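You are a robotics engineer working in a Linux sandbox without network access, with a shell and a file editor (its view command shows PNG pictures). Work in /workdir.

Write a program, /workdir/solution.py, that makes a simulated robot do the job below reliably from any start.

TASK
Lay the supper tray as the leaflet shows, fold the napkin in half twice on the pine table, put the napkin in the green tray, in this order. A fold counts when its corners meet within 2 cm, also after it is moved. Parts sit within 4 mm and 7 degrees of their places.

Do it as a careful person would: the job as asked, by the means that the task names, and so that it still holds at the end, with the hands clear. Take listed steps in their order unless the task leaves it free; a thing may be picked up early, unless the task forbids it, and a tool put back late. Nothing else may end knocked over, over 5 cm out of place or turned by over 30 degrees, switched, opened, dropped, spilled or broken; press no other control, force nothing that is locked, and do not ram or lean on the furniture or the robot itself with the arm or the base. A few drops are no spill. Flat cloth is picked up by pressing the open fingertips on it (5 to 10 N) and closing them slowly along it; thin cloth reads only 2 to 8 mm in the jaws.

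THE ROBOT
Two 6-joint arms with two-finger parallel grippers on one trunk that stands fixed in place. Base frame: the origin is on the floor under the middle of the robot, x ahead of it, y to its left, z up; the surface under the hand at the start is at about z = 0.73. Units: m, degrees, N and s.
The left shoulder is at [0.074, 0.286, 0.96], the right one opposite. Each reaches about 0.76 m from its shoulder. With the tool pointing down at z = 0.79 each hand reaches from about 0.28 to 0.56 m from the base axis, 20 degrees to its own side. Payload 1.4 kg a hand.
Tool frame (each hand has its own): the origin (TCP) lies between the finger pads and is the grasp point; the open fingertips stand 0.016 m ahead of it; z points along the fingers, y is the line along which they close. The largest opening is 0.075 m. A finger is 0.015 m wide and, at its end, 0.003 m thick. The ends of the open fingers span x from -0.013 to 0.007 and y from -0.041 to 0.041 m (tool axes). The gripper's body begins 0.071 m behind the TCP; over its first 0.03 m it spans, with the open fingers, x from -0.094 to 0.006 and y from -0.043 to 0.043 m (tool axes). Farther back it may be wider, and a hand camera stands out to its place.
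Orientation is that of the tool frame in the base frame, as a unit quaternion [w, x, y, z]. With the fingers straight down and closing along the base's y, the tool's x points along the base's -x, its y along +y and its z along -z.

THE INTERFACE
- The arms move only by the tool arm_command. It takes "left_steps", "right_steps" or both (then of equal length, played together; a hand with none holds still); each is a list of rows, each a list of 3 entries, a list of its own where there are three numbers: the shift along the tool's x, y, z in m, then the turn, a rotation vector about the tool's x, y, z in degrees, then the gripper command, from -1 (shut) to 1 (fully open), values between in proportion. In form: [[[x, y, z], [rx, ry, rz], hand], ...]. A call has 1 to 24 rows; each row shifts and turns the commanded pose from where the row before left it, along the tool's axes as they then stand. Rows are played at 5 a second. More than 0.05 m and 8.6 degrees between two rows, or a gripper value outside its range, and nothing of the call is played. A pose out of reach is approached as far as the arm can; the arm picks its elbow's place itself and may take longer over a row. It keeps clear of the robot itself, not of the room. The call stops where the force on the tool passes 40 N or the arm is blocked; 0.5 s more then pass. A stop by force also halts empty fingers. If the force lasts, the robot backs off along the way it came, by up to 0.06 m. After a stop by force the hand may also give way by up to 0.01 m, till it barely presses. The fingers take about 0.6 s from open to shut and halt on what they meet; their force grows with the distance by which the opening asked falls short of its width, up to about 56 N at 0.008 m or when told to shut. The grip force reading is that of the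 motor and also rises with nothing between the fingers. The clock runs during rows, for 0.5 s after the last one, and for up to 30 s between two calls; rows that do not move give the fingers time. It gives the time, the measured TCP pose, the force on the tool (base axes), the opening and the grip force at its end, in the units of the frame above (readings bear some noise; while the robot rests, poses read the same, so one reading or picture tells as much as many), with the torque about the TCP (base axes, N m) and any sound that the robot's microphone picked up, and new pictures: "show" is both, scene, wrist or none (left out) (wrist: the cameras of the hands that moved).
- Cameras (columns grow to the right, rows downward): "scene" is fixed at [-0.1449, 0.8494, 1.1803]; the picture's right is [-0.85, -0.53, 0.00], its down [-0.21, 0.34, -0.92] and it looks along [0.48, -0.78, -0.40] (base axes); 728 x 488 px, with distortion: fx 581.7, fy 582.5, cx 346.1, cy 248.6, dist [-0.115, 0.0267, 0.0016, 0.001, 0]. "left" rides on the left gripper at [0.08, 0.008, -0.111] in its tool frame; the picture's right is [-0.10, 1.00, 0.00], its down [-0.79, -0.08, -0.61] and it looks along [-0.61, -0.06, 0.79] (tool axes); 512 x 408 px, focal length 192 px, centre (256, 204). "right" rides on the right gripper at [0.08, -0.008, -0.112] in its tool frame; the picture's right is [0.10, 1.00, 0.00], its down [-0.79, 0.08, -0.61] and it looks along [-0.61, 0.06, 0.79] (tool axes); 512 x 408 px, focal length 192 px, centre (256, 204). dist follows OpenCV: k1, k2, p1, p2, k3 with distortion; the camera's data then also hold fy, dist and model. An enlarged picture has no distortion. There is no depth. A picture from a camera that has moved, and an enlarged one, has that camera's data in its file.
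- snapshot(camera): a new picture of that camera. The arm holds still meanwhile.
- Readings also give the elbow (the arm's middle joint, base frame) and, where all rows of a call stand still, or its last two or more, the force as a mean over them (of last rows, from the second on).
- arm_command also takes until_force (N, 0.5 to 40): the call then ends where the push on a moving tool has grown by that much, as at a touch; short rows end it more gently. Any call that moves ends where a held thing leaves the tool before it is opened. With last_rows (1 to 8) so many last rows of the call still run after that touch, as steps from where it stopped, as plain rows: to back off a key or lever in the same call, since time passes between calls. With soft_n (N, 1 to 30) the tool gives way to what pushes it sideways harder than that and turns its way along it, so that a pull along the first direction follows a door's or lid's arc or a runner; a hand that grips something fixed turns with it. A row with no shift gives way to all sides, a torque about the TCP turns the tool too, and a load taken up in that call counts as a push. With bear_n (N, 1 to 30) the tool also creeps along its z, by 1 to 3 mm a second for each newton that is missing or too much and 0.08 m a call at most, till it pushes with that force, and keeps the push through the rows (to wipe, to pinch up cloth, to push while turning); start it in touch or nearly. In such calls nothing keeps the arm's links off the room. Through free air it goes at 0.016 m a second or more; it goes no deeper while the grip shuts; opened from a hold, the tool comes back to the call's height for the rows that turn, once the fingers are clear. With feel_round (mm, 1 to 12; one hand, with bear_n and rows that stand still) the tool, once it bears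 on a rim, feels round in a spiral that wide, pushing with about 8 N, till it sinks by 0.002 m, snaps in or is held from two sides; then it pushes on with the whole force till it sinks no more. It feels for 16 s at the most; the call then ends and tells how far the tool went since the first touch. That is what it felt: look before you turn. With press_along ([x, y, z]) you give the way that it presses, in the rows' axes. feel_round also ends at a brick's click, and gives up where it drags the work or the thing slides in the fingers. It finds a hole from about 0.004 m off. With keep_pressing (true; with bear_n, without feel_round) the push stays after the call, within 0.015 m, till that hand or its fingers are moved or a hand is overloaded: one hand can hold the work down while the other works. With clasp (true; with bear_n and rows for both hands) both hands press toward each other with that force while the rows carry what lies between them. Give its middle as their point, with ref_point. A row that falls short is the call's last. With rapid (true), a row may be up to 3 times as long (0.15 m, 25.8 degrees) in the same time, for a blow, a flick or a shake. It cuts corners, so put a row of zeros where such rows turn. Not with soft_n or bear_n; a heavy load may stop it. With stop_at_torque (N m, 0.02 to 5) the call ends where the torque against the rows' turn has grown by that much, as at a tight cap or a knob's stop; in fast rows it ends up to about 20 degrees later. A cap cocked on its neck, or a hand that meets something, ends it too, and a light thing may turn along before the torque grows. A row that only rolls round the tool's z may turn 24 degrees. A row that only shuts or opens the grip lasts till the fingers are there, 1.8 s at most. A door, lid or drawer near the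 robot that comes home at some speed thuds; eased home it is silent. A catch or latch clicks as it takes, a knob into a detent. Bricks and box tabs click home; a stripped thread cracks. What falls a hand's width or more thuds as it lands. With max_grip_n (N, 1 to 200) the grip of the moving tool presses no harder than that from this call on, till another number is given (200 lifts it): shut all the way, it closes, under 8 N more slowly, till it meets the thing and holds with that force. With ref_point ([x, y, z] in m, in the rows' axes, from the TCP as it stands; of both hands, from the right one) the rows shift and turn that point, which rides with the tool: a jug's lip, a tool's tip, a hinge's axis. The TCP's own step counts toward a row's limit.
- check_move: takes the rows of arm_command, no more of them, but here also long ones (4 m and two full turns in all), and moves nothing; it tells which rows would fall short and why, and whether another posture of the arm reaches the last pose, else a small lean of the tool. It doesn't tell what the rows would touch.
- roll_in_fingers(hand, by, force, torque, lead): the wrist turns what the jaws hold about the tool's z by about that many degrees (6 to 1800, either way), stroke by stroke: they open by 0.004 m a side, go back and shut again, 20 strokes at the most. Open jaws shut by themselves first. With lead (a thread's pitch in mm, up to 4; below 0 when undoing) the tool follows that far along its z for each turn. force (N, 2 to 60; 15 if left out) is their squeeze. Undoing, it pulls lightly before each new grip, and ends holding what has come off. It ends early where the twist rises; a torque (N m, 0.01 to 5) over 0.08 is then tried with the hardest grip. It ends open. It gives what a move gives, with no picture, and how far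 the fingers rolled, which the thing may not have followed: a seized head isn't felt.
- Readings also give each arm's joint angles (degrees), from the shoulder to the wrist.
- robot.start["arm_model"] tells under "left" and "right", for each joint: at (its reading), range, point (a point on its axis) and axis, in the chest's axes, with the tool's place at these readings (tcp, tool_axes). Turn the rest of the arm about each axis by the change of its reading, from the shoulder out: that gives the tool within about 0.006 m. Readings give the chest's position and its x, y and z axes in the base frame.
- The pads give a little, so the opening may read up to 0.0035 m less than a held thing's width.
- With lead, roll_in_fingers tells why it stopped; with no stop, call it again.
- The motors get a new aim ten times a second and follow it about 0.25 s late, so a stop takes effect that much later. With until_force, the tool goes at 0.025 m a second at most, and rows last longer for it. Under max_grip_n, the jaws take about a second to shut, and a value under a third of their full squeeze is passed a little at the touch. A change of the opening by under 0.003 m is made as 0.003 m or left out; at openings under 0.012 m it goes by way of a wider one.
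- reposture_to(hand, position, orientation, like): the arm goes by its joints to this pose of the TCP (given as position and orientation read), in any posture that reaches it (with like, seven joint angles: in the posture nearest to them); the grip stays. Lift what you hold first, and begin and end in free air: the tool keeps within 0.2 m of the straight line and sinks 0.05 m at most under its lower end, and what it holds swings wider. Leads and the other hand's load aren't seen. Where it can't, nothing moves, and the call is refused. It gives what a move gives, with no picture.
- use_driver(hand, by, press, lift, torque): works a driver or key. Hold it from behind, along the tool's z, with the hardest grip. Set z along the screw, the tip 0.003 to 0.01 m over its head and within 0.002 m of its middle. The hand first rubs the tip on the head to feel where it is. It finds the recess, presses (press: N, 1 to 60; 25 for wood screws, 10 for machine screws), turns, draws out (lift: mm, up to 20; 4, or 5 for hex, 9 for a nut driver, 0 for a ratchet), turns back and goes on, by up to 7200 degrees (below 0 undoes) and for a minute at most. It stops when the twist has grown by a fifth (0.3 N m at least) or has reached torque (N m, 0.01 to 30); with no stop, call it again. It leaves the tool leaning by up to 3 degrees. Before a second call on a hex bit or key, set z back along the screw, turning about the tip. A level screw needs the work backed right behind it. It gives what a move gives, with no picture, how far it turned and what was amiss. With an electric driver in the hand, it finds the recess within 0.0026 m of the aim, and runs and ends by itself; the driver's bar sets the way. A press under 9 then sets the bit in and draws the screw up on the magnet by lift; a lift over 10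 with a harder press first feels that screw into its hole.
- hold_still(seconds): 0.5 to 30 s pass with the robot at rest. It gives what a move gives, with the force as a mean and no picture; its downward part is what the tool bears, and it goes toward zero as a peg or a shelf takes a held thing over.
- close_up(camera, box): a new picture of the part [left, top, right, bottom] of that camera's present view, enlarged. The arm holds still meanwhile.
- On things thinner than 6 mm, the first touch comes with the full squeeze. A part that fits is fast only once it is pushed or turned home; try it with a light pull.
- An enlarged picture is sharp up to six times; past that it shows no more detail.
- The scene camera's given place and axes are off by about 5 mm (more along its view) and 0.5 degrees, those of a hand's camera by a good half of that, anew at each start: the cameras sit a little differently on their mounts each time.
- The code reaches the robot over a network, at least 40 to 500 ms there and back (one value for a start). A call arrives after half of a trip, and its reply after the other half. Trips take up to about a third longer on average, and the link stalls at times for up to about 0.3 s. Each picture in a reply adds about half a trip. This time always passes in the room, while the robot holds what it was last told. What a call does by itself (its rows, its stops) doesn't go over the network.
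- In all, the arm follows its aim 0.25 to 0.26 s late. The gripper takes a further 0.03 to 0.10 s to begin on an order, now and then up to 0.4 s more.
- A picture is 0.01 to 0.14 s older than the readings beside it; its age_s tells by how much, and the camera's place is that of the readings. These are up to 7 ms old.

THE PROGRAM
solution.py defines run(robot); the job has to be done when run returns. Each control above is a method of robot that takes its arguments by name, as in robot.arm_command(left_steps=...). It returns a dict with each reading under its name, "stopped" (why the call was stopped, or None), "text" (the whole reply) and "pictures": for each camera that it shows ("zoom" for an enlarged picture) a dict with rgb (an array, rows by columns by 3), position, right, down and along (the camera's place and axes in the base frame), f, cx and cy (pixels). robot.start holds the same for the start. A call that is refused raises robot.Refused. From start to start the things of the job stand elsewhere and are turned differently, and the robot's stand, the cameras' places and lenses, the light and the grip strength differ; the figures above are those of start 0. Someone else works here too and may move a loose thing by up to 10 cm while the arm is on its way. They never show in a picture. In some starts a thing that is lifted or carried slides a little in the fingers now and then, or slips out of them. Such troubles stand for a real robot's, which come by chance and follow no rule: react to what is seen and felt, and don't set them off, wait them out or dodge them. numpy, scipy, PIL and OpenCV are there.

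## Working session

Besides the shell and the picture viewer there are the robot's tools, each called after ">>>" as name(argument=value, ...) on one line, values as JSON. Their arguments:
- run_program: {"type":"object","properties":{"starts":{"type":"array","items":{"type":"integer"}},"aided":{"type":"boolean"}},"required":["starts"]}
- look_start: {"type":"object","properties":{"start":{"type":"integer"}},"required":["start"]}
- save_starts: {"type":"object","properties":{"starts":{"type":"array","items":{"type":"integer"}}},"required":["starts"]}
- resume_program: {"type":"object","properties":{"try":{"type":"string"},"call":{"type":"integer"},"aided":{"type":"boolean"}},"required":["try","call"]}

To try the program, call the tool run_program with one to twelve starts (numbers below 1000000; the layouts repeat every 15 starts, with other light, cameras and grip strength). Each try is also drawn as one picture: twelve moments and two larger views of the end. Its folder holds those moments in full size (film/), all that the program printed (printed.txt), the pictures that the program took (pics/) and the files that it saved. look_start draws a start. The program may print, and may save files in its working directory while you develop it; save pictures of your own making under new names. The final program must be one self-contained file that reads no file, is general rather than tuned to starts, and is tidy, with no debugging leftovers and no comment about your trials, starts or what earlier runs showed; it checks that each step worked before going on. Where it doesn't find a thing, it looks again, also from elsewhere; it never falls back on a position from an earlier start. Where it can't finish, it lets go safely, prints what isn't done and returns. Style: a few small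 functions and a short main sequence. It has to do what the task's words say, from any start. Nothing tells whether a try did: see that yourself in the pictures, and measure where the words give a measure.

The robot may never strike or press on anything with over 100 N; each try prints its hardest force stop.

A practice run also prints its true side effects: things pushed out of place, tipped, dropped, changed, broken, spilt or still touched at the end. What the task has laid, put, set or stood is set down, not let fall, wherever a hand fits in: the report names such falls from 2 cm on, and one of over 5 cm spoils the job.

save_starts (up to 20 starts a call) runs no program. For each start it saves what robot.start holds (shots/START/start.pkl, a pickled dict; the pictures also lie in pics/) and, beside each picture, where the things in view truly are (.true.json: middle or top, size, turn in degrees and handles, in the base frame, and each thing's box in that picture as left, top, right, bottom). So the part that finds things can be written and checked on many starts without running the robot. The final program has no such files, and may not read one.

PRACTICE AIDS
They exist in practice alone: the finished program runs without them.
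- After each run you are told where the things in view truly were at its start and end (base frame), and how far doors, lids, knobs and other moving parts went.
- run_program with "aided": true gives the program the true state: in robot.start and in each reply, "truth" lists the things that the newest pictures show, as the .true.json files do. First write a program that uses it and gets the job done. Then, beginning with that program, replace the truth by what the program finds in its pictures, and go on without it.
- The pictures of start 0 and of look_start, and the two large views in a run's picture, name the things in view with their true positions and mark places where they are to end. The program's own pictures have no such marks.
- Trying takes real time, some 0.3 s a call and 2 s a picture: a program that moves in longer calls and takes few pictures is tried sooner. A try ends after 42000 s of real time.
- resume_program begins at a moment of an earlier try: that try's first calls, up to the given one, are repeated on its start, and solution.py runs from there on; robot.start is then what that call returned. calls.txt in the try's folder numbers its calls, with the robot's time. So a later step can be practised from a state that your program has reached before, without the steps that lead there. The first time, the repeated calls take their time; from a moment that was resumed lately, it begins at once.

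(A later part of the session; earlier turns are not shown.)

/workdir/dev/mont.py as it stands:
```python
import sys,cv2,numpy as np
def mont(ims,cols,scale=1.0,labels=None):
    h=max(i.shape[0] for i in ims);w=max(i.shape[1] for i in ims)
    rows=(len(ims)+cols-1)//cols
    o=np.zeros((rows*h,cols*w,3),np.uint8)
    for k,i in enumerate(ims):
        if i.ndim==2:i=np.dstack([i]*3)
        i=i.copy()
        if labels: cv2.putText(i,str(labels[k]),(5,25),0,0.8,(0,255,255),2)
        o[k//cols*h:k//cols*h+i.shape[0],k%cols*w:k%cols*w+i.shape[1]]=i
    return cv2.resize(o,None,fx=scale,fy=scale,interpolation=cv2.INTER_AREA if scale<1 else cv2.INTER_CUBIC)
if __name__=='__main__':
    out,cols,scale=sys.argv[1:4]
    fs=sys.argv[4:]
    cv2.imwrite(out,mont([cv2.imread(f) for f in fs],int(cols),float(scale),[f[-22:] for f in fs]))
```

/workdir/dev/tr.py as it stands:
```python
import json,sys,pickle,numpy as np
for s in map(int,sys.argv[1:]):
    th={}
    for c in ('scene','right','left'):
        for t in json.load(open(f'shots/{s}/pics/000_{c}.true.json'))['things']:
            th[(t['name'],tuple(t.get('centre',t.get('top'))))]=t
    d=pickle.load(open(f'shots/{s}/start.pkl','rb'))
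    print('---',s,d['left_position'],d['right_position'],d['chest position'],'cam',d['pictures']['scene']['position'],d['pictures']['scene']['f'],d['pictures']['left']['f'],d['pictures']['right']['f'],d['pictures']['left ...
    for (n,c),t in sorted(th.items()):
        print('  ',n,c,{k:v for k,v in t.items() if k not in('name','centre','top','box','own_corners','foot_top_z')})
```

>>> run_program(starts=[4,5], aided=true)

```text
start 4: the program ran to its end; ended at 98 s after 47 calls; force stops 0; side effects: none; picture: runs/003_start4/film.png
truly, at the start (base frame, m): rice bowl middle [0.593, -0.245, 0.757], turned -170.0 degrees; relish dish middle [0.555, -0.375, 0.743], turned 107.0 degrees; tea cup middle [0.656, -0.368, 0.759], turned 129.0 degrees; long chopstick middle [0.318, -0.061, 0.747], turned 112.0 degrees; long chopstick middle [0.354, -0.047, 0.747], turned 112.0 degrees; napkin middle [0.572, -0.002, 0.731], its own corners [[0.726, -0.18, 0.731], [0.748, 0.142, 0.731], [0.426, 0.169, 0.735], [0.405, -0.153, 0.731]], 100% lying open; pine table top [0.648, -0.06, 0.73], turned 90.0 degrees; basket top [0.424, 0.273, 0.735], turned -80.0 degrees; chopstick stand middle [0.336, -0.054, 0.736], turned -68.0 degrees; supper tray middle [0.383, -0.335, 0.742], turned -90.0 degrees; green tray middle [0.424, 0.273, 0.745], turned -80.0 degrees
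truly, at the end (base frame, m): rice bowl middle [0.593, -0.245, 0.757], turned -170.0 degrees; relish dish middle [0.555, -0.375, 0.743], turned 107.0 degrees; tea cup middle [0.656, -0.368, 0.759], turned 129.0 degrees; long chopstick middle [0.318, -0.061, 0.747], turned 112.0 degrees; long chopstick middle [0.354, -0.047, 0.747], turned 112.0 degrees; napkin middle [0.572, -0.002, 0.731], its own corners [[0.726, -0.18, 0.731], [0.748, 0.142, 0.731], [0.426, 0.169, 0.735], [0.405, -0.153, 0.731]], 100% lying open; pine table top [0.648, -0.06, 0.73], turned 90.0 degrees; basket top [0.424, 0.273, 0.735], turned -80.0 degrees; green tray middle [0.424, 0.273, 0.745], turned -80.0 degrees; supper tray middle [0.383, -0.335, 0.742], turned -90.0 degrees; chopstick stand middle [0.336, -0.054, 0.736], turned -68.0 degrees
0.1] F [1.2, -0.5, 0.5] o 0.0 38.5
36 t=60.4 l [0.439 0.26  0.838] err [-1.   0.6 -1. ] [0.6 0.5 0.3] F [1.6, -0.8, 0.2] o 0.075 0.2
36 t=60.4 r [ 0.371 -0.332  0.834] err [ 0.2  1.  -0.4] [0.4 0.3 0.5] F [0.6, 0.0, 0.1] o 0.075 0.1
37 t=63.9 l [0.302 0.248 0.908] err [ 0.6 -1.1 -0.1] [-0.1  0.3  0. ] F [-0.2, 0.6, -0.4] o 0.075 0.1
37 t=63.9 r [ 0.331 -0.348  0.916] err [-1.8 -0.9 -3. ] [-0.   0.5 -0.4] F [0.5, -0.4, -0.3] o 0.075 0.0
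38 t=66.6 l [0.444 0.261 0.897] err [-0.3  0.5  1.3] [-0.1 -0.2 -0.4] F [-1.6, 0.0, -1.9] o 0.037 0.0
38 t=66.6 r [ 0.427 -0.36   0.864] err [-1.   0.4  0.6] [-0.4 -0.1  0.2] F [-1.0, 0.4, -0.6] o 0.037 0.0
39 t=69.8 l [0.358 0.259 0.886] err [ 0.3  1.4 -0.1] [0.6 0.3 0.1] F [1.3, -0.8, -0.2] o 0.0 39.5
39 t=69.8 r [ 0.4   -0.315  0.844] err [ 1.1 -0.3  1.6] [ 0.3 -0.6  0.1] F [-0.8, 0.6, 0.1] o 0.0 39.6
40 t=73.5 l [0.378 0.258 0.862] err [0.7 0.9 2. ] [ 0.3  0.1 -0.4] F [-0.6, -0.1, -0.9] o 0.075 0.1
40 t=73.5 r [ 0.398 -0.36   0.928] err [-0.8  0.1 -0.3] [-0.4 -0.1  0.5] F [-2.8, 0.6, -0.5] o 0.075 0.0
41 t=78.2 l [0.441 0.236 0.836] err [1.3 1.7 1.6] [ 0.4 -0.3  0.1] F [0.0, 0.6, -0.3] o 0.075 0.0
41 t=78.2 r [ 0.29  -0.347  0.926] err [-0.5 -0.1 -1.2] [-0.3  0.4 -0. ] F [1.2, 0.3, 0.1] o 0.075 0.0
42 t=80.5 l [0.443 0.265 0.917] err [0.3 0.1 0.6] [-0.2  0.1  0.2] F [-0.9, -0.2, -0.1] o 0.037 0.0
42 t=80.5 r [ 0.395 -0.319  0.921] err [-0.1 -1.2 -0.1] [-0.1 -0.4 -0.4] F [-0.6, -0.2, -0.5] o 0.0372 0.0
43 t=82.4 l [0.447 0.301 0.85 ] err [-1.3  1.3 -1.2] [0.6 0.5 0.1] F [1.5, 0.1, -0.3] o 0.0 38.6
43 t=82.4 r [ 0.362 -0.343  0.901] err [-2.8  2.1 -1.2] [0.3 0.4 0.3] F [-2.4, 0.4, -0.9] o 0.0 35.9
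44 t=85.9 l [0.415 0.236 0.837] err [-0.1  0.4 -1.2] [ 0.1  0.4 -0.2] F [0.0, -0.1, 0.4] o 0.075 0.1
44 t=85.9 r [ 0.318 -0.221  0.91 ] err [-0.1  0.2 -0.9] [0.1 0.2 0.1] F [1.3, 0.0, -0.2] o 0.075 0.1
45 t=90.6 l [0.34  0.267 0.91 ] err [ 0.1  0.3 -1.1] [ 0.3  0.3 -0.4] F [1.4, 0.3, 0.2] o 0.075 0.0
45 t=90.6 r [ 0.362 -0.35   0.879] err [-1.4  0.  -0.4] [-0.1  0.1  0.1] F [-2.9, 0.6, -0.9] o 0.075 0.0
46 t=95.0 l [0.408 0.278 0.844] err [-1.1  0.8  0.3] [-0.   0.2 -0.5] F [-0.3, 0.3, 0.2] o 0.037 0.0
46 t=95.0 r [ 0.312 -0.336  0.884] err [ 1.1  0.4 -1.2] [ 0.3 -0.1  0.6] F [0.1, -0.4, 0.2] o 0.0372 0.1
47 t=98.3 l [0.433 0.213 0.916] err [ 0.3  3.1 -0.6] [ 0.4  0.1 -0.2] F [-1.3, -0.6, 0.0] o 0.0 38.9
47 t=98.3 r [ 0.42  -0.36   0.928] err [-0.4 -0.1  0.3] [-0.3 -0.1 -0.2] F [0.2, 0.7, -1.2] o 0.0 39.2
wall 400.02803444862366

start 5: the program ran to its end; ended at 98 s after 47 calls; force stops 0; side effects: none; picture: runs/003_start5/film.png
truly, at the start (base frame, m): rice bowl middle [0.551, -0.182, 0.757], turned -3.0 degrees; relish dish middle [0.693, -0.255, 0.743], turned -23.0 degrees; tea cup middle [0.689, -0.398, 0.759], turned 164.0 degrees; long chopstick middle [0.317, 0.026, 0.747], turned 75.0 degrees; long chopstick middle [0.354, 0.016, 0.747], turned 75.0 degrees; napkin middle [0.565, 0.021, 0.73], its own corners [[0.734, -0.143, 0.731], [0.727, 0.179, 0.731], [0.404, 0.177, 0.731], [0.412, -0.144, 0.731]], 100% lying open; pine table top [0.648, -0.01, 0.73], turned 90.0 degrees; basket top [0.406, 0.296, 0.735], turned -75.0 degrees; supper tray middle [0.383, -0.285, 0.742], turned -90.0 degrees; chopstick stand middle [0.335, 0.021, 0.736], turned -105.0 degrees; green tray middle [0.406, 0.296, 0.745], turned -75.0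 degrees
truly, at the end (base frame, m): rice bowl middle [0.551, -0.182, 0.757], turned -3.0 degrees; relish dish middle [0.693, -0.255, 0.743], turned -23.0 degrees; tea cup middle [0.689, -0.398, 0.759], turned 164.0 degrees; long chopstick middle [0.317, 0.026, 0.747], turned 75.0 degrees; long chopstick middle [0.354, 0.016, 0.747], turned 75.0 degrees; napkin middle [0.565, 0.021, 0.73], its own corners [[0.734, -0.143, 0.731], [0.727, 0.179, 0.731], [0.404, 0.177, 0.731], [0.412, -0.144, 0.731]], 100% lying open; basket top [0.406, 0.296, 0.735], turned -75.0 degrees; green tray middle [0.406, 0.296, 0.745], turned -75.0 degrees; supper tray middle [0.383, -0.285, 0.742], turned -90.0 degrees; chopstick stand middle [0.335, 0.021, 0.736], turned -105.0 degrees
0.1 -0.2] F [0.8, -0.3, 0.6] o 0.0 43.0
36 t=60.1 l [0.421 0.283 0.838] err [-0.7  1.1 -1.9] [0.5 0.3 0.3] F [0.5, 0.6, -0.6] o 0.075 0.1
36 t=60.1 r [ 0.371 -0.282  0.834] err [0.7 0.9 0.9] [0.2 0.1 0.1] F [-0.4, -0.2, 0.5] o 0.075 0.0
37 t=63.6 l [0.29  0.271 0.908] err [2.7 1.8 0.6] [ 0.2 -0.1 -0.3] F [0.8, -0.7, 0.2] o 0.075 0.0
37 t=63.6 r [ 0.331 -0.298  0.916] err [-2.3  0.9 -1.9] [ 0.1  0.3 -0.2] F [-0.9, -0.5, 0.1] o 0.075 0.0
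38 t=66.3 l [0.426 0.284 0.897] err [-2.7 -1.  -0.2] [ 0.3 -0.  -0.4] F [0.8, 0.4, -0.1] o 0.0377 0.0
38 t=66.3 r [ 0.427 -0.334  0.864] err [-3.8 -0.6 -1.1] [-0.3  0.4  0.1] F [-1.0, 0.3, 0.1] o 0.037 0.1
39 t=69.6 l [0.34  0.282 0.886] err [3.2 1.4 1.4] [0.1 0.1 0.2] F [1.1, 0.1, 1.3] o 0.0 43.1
39 t=69.6 r [ 0.4   -0.265  0.844] err [ 1.3 -0.8  1.4] [ 0.4 -0.5  0.3] F [0.6, -0.8, 0.0] o 0.0 43.8
40 t=73.3 l [0.36  0.281 0.862] err [ 0.2 -1.2  1.1] [ 0.2 -0.1 -0.5] F [0.1, -0.6, 0.4] o 0.075 0.0
40 t=73.3 r [ 0.398 -0.344  0.928] err [-1.1  0.1 -0.3] [-0.2 -0.4  0.5] F [0.3, -0.5, 0.2] o 0.0745 0.0
41 t=78.0 l [0.423 0.259 0.836] err [-0.3  1.4  2.6] [ 0.4 -0.2  0.2] F [-1.3, 0.4, -0.2] o 0.075 0.1
41 t=78.0 r [ 0.29  -0.297  0.926] err [ 0.  -2.2 -0.8] [-0.3  0.3 -0.2] F [-0.2, 0.3, -0.3] o 0.0745 0.0
42 t=80.2 l [0.425 0.288 0.917] err [-1.4 -0.9 -0.6] [-0.3  0.4  0.1] F [-1.8, 0.6, -0.1] o 0.037 0.0
42 t=80.2 r [ 0.395 -0.269  0.921] err [-1.3 -1.3  1.3] [-0.2 -0.2 -0.3] F [-0.9, -0.2, 0.0] o 0.0375 0.0
43 t=82.1 l [0.429 0.324 0.85 ] err [ 0.7 -0.3  0.8] [ 0.4  0.4 -0.2] F [0.2, -0.2, -0.6] o 0.0 42.9
43 t=82.1 r [ 0.362 -0.293  0.901] err [1.1 2.1 0.9] [0.3 0.  0.6] F [0.9, 0.2, 0.7] o 0.0 42.8
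44 t=85.6 l [0.397 0.259 0.837] err [ 0.6  0.6 -1.2] [ 0.2  0.6 -0.5] F [1.1, -0.1, 0.0] o 0.075 0.0
44 t=85.6 r [ 0.318 -0.171  0.91 ] err [-1.9 -0.8 -0.5] [0.1 0.2 0. ] F [-2.2, -1.5, -0.7] o 0.075 0.0
45 t=90.3 l [0.322 0.29  0.91 ] err [ 0.8 -0.3 -2.6] [ 0.5  0.6 -0.5] F [0.6, 0.1, -0.6] o 0.075 0.0
45 t=90.3 r [ 0.362 -0.3    0.879] err [-0.7 -1.2  0.5] [-0.   0.   0.1] F [-0.9, 0.5, 0.5] o 0.075 0.1
46 t=94.7 l [0.39  0.301 0.844] err [-1.3 -0.5  0.2] [ 0.1  0.2 -0.5] F [0.0, -1.3, 0.2] o 0.0373 0.0
46 t=94.7 r [ 0.312 -0.286  0.884] err [ 0.7  0.3 -1. ] [ 0.  -0.1  0.4] F [1.2, -0.7, -0.7] o 0.037 0.0
47 t=98.0 l [0.415 0.236 0.916] err [0.1 1.2 0.1] [ 0.2 -0.  -0.6] F [-0.1, 1.2, 0.0] o 0.0 43.6
47 t=98.0 r [ 0.42  -0.313  0.928] err [ 0.8 -1.4  0.7] [-0.  -0.3 -0. ] F [0.4, 0.2, 0.9] o 0.0 42.9
wall 394.36912846565247
```

```bash
cd /workdir; ls runs runs/*start4; head -70 runs/*start4/printed.txt
```

```text
runs:
002_start8
003_start4
003_start5

runs/003_start4:
calls.txt
film
film.png
log.pkl
pics
printed.txt
solution.py
1 t=1.0 r [ 0.337 -0.208  0.989] err [ 0.1 -0.1  0. ] [ 0.   0.  -0.1] F [0.1, -0.1, -0.4] o 0.075 0.0
2 t=2.0 r [ 0.337 -0.208  0.989] err [ 0.1 -0.1  0. ] [ 0.   0.  -0.1] F [-0.6, 0.1, 0.0] o 0.075 0.1
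t: 2.0
left_position: [0.2735, 0.0213, 0.9448]
left_orientation: [0.005, 0.002, 1.0, -0.002]
left_force: [-0.7, 0.1, -0.4]
left_mean force: [-0.04, -0.09, -0.12]
left_wrist_torque: [0.0, 0.02, 0.01]
left_opening: 0.075
left_grip_force: 0.0
left_joint angles: [47.4, 23.6, 0.0, 83.9, 72.0, 90.3, 47.2]
left_elbow: [0.1449, 0.2082, 1.2021]
right_position: [0.337, -0.2076, 0.9887]
right_orientation: [0.003, 0.002, 1.0, 0.004]
right_force: [-0.6, 0.1, 0.0]
right_mean force: [0.07, 0.0, 0.11]
right_wrist_torque: [0.01, -0.01, 0.01]
right_opening: 0.075
right_grip_force: 0.1
right_joint angles: [15.8, 13.2, 0.0, 87.9, 78.5, 89.6, 16.0]
right_elbow: [0.1369, -0.2781, 1.2169]
right joints allow a turn about the tool's z of: [100.0, -140.0]
chest position: [0.0001, -0.0001, 0.9601]
chest axes: [[1.0, 0.0, 0.0], [0.0, 1.0, 0.0], [0.0, 0.0, 1.0]]
3 t=4.8 l [0.28 0.3  0.93] err [0.1 2.8 1.2] [ 0.5  0.3 -0.1] F [0.5, -0.7, -0.7] o 0.075 0.2
3 t=4.8 r [ 0.28 -0.3   0.93] err [-1.6  1.9 -0.9] [-0.1  0.5  0. ] F [2.2, -0.7, -0.4] o 0.075 0.0
4 t=6.0 r [ 0.28 -0.3   0.93] err [-1.8  1.1 -0.8] [-0.1  0.6 -0.1] F [0.0, 0.7, -0.1] o 0.075 0.0
5 t=7.0 r [ 0.28 -0.3   0.93] err [-1.9  1.1 -0.8] [-0.1  0.6 -0.1] F [0.9, -0.3, 0.2] o 0.075 0.1
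6 t=8.0 r [ 0.282 -0.3    0.93 ] err [-3.2  0.5 -1.3] [-0.1  0.5 -0.1] F [-0.7, 0.1, 0.6] o 0.075 0.1
7 t=9.0 r [ 0.284 -0.3    0.93 ] err [-1.7  0.6 -0.3] [-0.1 -0.1 -0.1] F [0.4, -0.8, 0.8] o 0.075 0.0
8 t=10.0 r [ 0.286 -0.3    0.93 ] err [-2.4  0.1 -0.3] [-0.1  0.  -0.1] F [-1.3, 0.0, -0.1] o 0.075 0.0
9 t=11.0 r [ 0.284 -0.3    0.93 ] err [-0.5  0.4 -0.1] [-0.1  0.  -0.1] F [0.6, 0.4, -0.1] o 0.075 0.0
10 t=11.9 r [ 0.282 -0.3    0.93 ] err [-0.   0.  -0.4] [-0.1  0.1 -0.1] F [0.5, 0.6, 0.3] o 0.075 0.0
11 t=12.9 r [ 0.28 -0.3   0.93] err [ 0.1  0.  -0.7] [-0.1  0.2 -0.1] F [0.5, -1.2, 0.2] o 0.075 0.0
12 t=13.9 r [ 0.28  -0.298  0.93 ] err [-0.2 -0.6 -0.8] [-0.1  0.2 -0.1] F [0.9, 0.1, 0.4] o 0.075 0.2
13 t=14.9 r [ 0.28  -0.296  0.93 ] err [-0.5 -1.3 -1.2] [-0.1  0.3 -0.1] F [0.7, 0.2, -0.1] o 0.075 0.0
14 t=15.9 r [ 0.28  -0.294  0.93 ] err [-0.8 -1.2 -1.4] [-0.1  0.3  0. ] F [0.3, -0.1, 0.0] o 0.075 0.1
15 t=16.9 r [ 0.28  -0.296  0.93 ] err [-0.4 -0.3 -0.9] [-0.1  0.2 -0.1] F [0.5, 1.2, 0.2] o 0.075 0.2
16 t=17.9 r [ 0.28  -0.298  0.93 ] err [-0.5  0.5 -0.9] [-0.1  0.2 -0.1] F [0.4, 0.6, 0.4] o 0.075 0.1
17 t=18.9 r [ 0.28 -0.3   0.93] err [-0.6  0.5 -1.1] [-0.1  0.2 -0.2] F [-0.2, 0.4, -0.6] o 0.075 0.1
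18 t=19.9 r [ 0.28  -0.3    0.932] err [-1.1  0.  -2.3] [-0.1  0.3 -0.2] F [0.2, 0.6, -0.8] o 0.075 0.1
19 t=20.9 r [ 0.28  -0.3    0.934] err [-0.7 -0.1 -2.7] [-0.1  0.3 -0.1] F [0.1, -0.3, -0.3] o 0.075 0.1
20 t=21.9 r [ 0.28  -0.3    0.936] err [-0.2 -0.5 -3.6] [-0.1  0.2 -0.1] F [-0.1, -0.5, -1.0] o 0.075 0.1
21 t=22.8 r [ 0.28  -0.3    0.934] err [-0.1 -0.4 -1.6] [-0.1  0.2 -0.1] F [0.1, 0.7, 0.3] o 0.075 0.1
22 t=23.8 r [ 0.28  -0.3    0.932] err [ 0.  -0.6 -0.4] [-0.1  0.1 -0.1] F [1.4, 0.2, 0.5] o 0.075 0.0
23 t=24.8 r [ 0.28 -0.3   0.93] err [ 0.5 -0.5  0.1] [-0.1 -0.1 -0.2] F [0.5, -0.3, 1.1] o 0.075 0.0
24 t=26.6 l [0.421 0.294 0.884] err [-1.3  1.1  1.2] [-0.2  0.  -0.3] F [-0.7, 1.2, -0.1] o 0.075 0.1
24 t=26.6 r [ 0.317 -0.3    0.834] err [-0.2 -1.6  1.6] [ 0.1 -0.2 -0.5] F [-0.1, -0.5, 0.9] o 0.075 0.1
25 t=29.1 l [0.364 0.303 0.833] err [-0.6  1.5  1.9] [ 0.1 -0.1  0.4] F [0.1, 0.2, -0.4] o 0.075 0.1
25 t=29.1 r [ 0.35  -0.282  0.903] err [ 0.8 -0.9 -1.2] [ 0.4 -0.3 -0.3] F [-0.4, 0.0, -1.0] o 0.075 0.0
26 t=31.8 l [0.436 0.267 0.844] err [ 1.7 -0.1  0.1] [-0.3 -0.2 -0.4] F [0.6, -0.2, 0.1] o 0.0378 0.1
26 t=31.8 r [ 0.413 -0.322  0.93 ] err [ 0.2 -1.1  0.7] [-0.3 -0.2  0.2] F [-2.3, -0.5, -0.5] o 0.037 0.0
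27 t=33.7 l [0.455 0.236 0.869] err [0.4 0.7 1.4] [ 0.2 -0.7  0.7] F [-2.0, 0.4, -0.4] o 0.0 38.9
27 t=33.7 r [ 0.29  -0.323  0.923] err [-2.7  2.8  0.1] [0.2 0.8 0.2] F [0.8, -0.6, 0.5] o 0.0 35.5
28 t=36.7 l [0.459 0.241 0.875] err [-0.6  0.4  1.2] [ 0.1 -0.1  0.3] F [-4.0, 0.6, -0.3] o 0.075 0.1
28 t=36.7 r [ 0.32  -0.216  0.909] err [-0.6  0.4 -1. ] [ 0.4 -0.  -0.1] F [-1.7, -1.6, -0.3] o 0.075 0.1
29 t=39.2 l [0.328 0.342 0.867] err [-0.4 -0.2 -1.4] [ 0.2  0.7 -0. ] F [1.1, 0.8, 0.4] o 0.075 0.1
29 t=39.2 r [ 0.389 -0.358  0.839] err [ 0.1 -1.   1.1] [-0.4 -0.6 -0. ] F [-0.6, 0.6, 0.8] o 0.075 0.0
30 t=43.7 l [0.413 0.244 0.906] err [-0.6  0.6  0.9] [0.1 0.1 0. ] F [-2.9, 0.5, -0.7] o 0.037 0.1
30 t=43.7 r [ 0.294 -0.307  0.88 ] err [-1.7 -1.2 -0.6] [ 0.3  0.3 -0.1] F [0.7, 0.1, -1.3] o 0.037 0.1
31 t=45.5 l [0.447 0.279 0.831] err [-0.5  0.2  2.1] [-0.2 -0.1  0.3] F [0.4, -0.5, 0.2] o 0.0 39.5
31 t=45.5 r [ 0.372 -0.36   0.901] err [-0.6 -1.6  0.3] [-0.2 -0.2  0.1] F [-2.2, 0.5, 0.0] o 0.0 39.4
32 t=47.8 l [0.385 0.217 0.857] err [ 1.   2.  -1.3] [0.5 0.3 0.2] F [0.6, -0.4, 0.3] o 0.075 0.1
32 t=47.8 r [ 0.363 -0.25   0.919] err [-1.5 -0.8 -1.5] [0.2 0.2 0.2] F [0.0, -0.3, -0.3] o 0.075 0.1
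33 t=49.5 l [0.339 0.285 0.923] err [-0.4 -0.1 -0.1] [0.6 0.6 0.1] F [-0.6, 0.3, -0.4] o 0.075 0.0
33 t=49.5 r [ 0.309 -0.25   0.891] err [-0.2 -1.3 -0.1] [-0.4  0.2  0.5] F [0.6, 0.3, -0.3] o 0.075 0.1
34 t=52.0 l [0.396 0.278 0.842] err [-2.8  1.1  1.1] [ 0.4  0.1 -0.3] F [-1.7, -0.6, -0.4] o 0.0372 0.1
34 t=52.0 r [ 0.359 -0.349  0.927] err [ 1.8 -0.2 -0.7] [-0.3 -0.4  0.2] F [-0.2, -0.2, 0.0] o 0.037 0.0
35 t=55.1 l [0.429 0.294 0.885] err [ 0.1 -1.1  1.7] [-0.1 -0.1 -0.4] F [0.0, 0.0, -0.1] o 0.0 39.3
35 t=55.1 r [ 0.351 -0.322  0.859] err [-0.8 -2.1 -0. ] [-0.   0.3 -0.1] F [1.2, -0.5, 0.5] o 0.0 38.5
```

```bash
cd /workdir; python3 dev/mont.py dev/m1.jpg 4 0.9 $(ls runs/003_start4/pics/*_right.png | sed -n 2,9p)  $(ls runs/003_start4/pics/*_left.png | sed -n 2,5p); ls runs/003_start4/pics | head -12
```

```text
000_left.json
000_left.png
000_right.json
000_right.png
000_scene.json
000_scene.png
003_left.json
003_left.png
003_right.json
003_right.png
003_scene.json
003_scene.png
```

View /workdir/dev/m1.jpg

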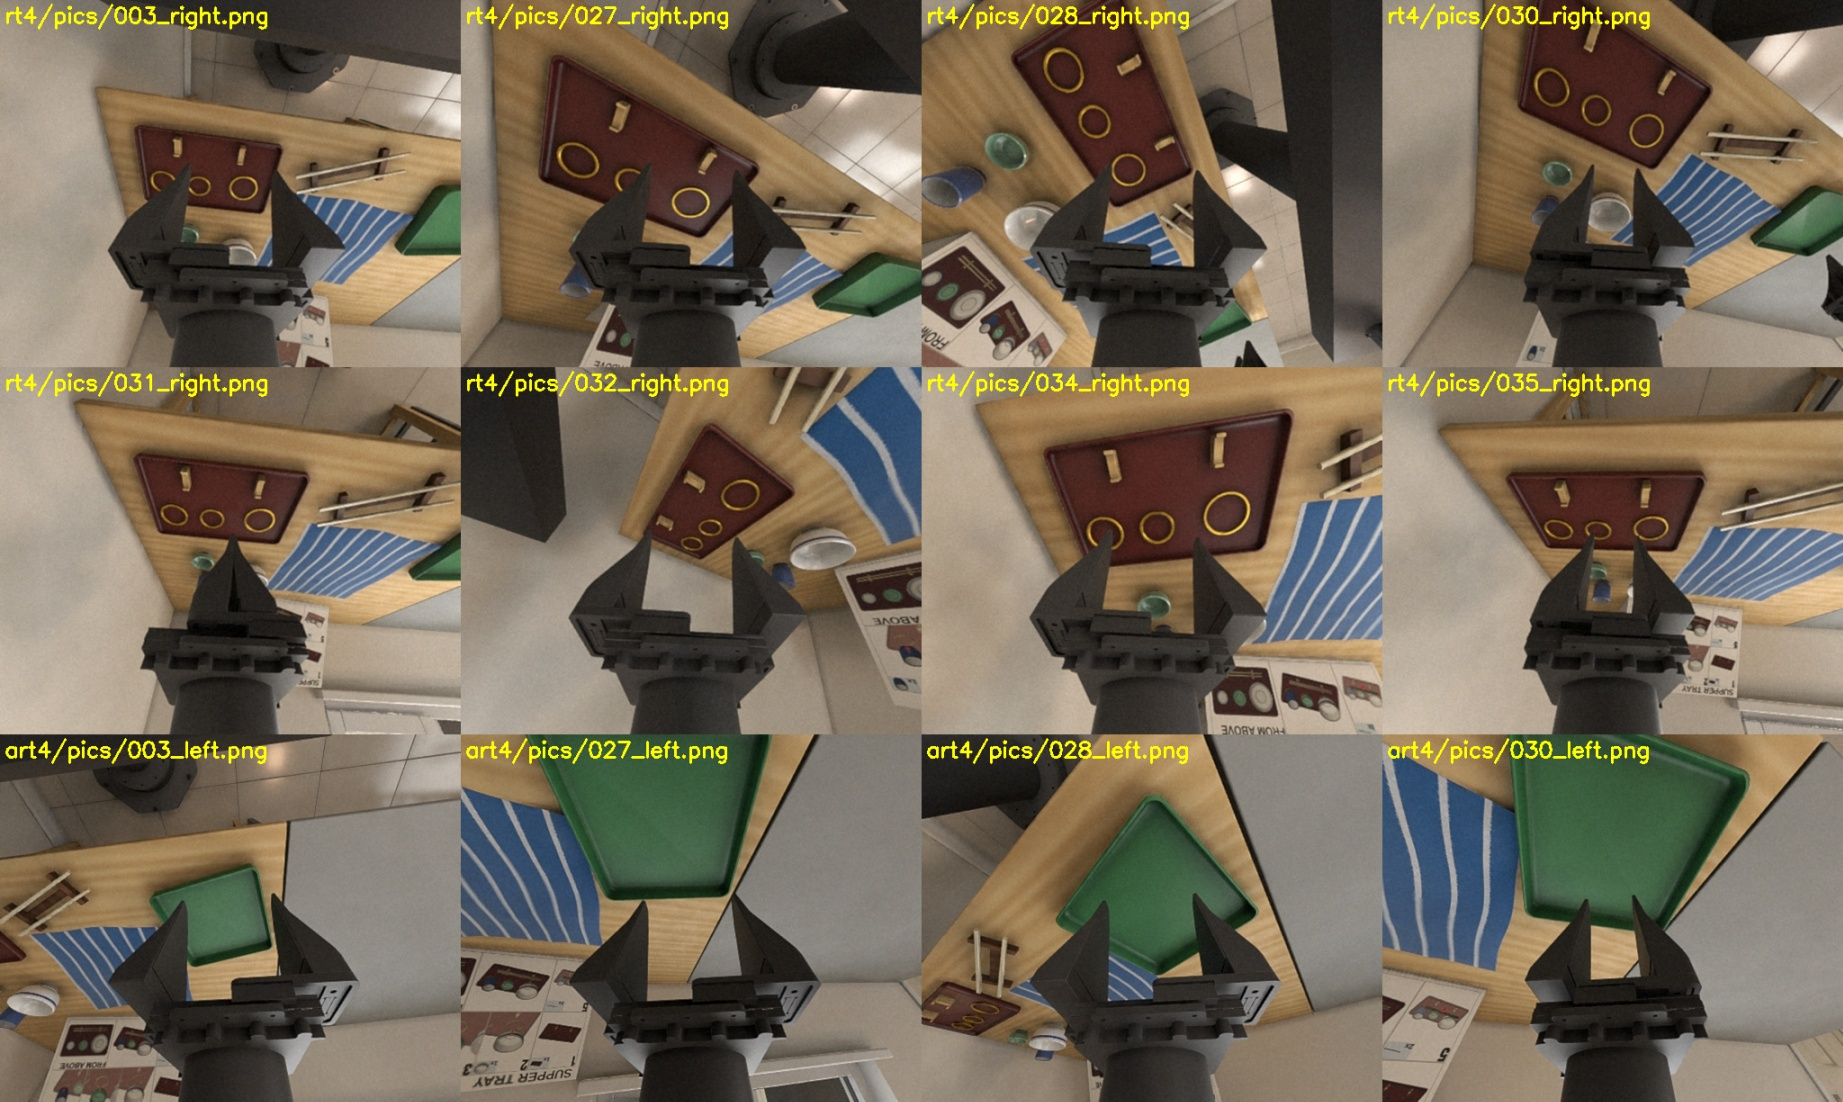

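View /workdir/runs/003_start4/film.png

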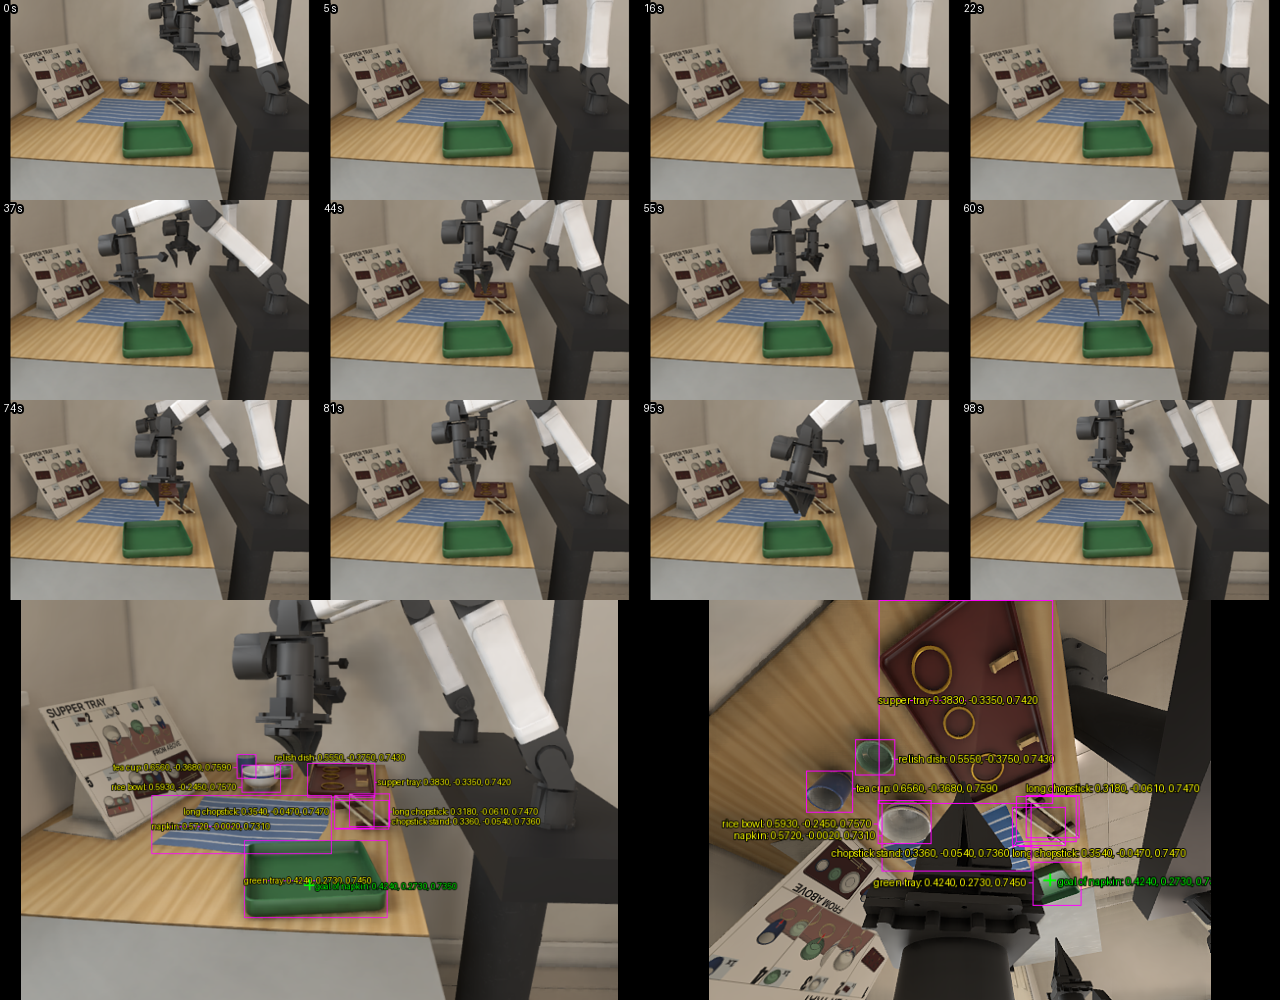

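```bash
cd /workdir
cat > dev/col.py <<'E'
import sys; sys.path.insert(0,'dev')
from lib0 import *
import json
from mont import mont
ims=[]
for s in (0,3,5,7,11,14):
    d=pickle.load(open(f'shots/{s}/start.pkl','rb'))
    for c in('right',):
        im=cv2.GaussianBlur(d['pictures'][c]['rgb'].astype(np.float32),(0,0),.7)+4
        L=np.log(im); a=L[...,0]-L[...,1]; b=L[...,2]-L[...,1]
        o=np.zeros((408,512,3),np.uint8)+40
        u=np.clip((a*200+230).astype(int),0,511); v=np.clip((b*-180+170).astype(int),0,407)
        o[v,u]=d['pictures'][c]['rgb'][...,::-1]
        for k in(-1,-.5,0,.5,1):
            cv2.line(o,(int(230+200*k),0),(int(230+200*k),407),(90,90,90));cv2.line(o,(0,int(170-180*k)),(511,int(170-180*k)),(90,90,90))
        ims+=[d['pictures'][c]['rgb'][...,::-1],o]
cv2.imwrite('dev/m1.jpg',mont(ims,4,.85))
E
python3 dev/col.py
```

```text
(no output)
```

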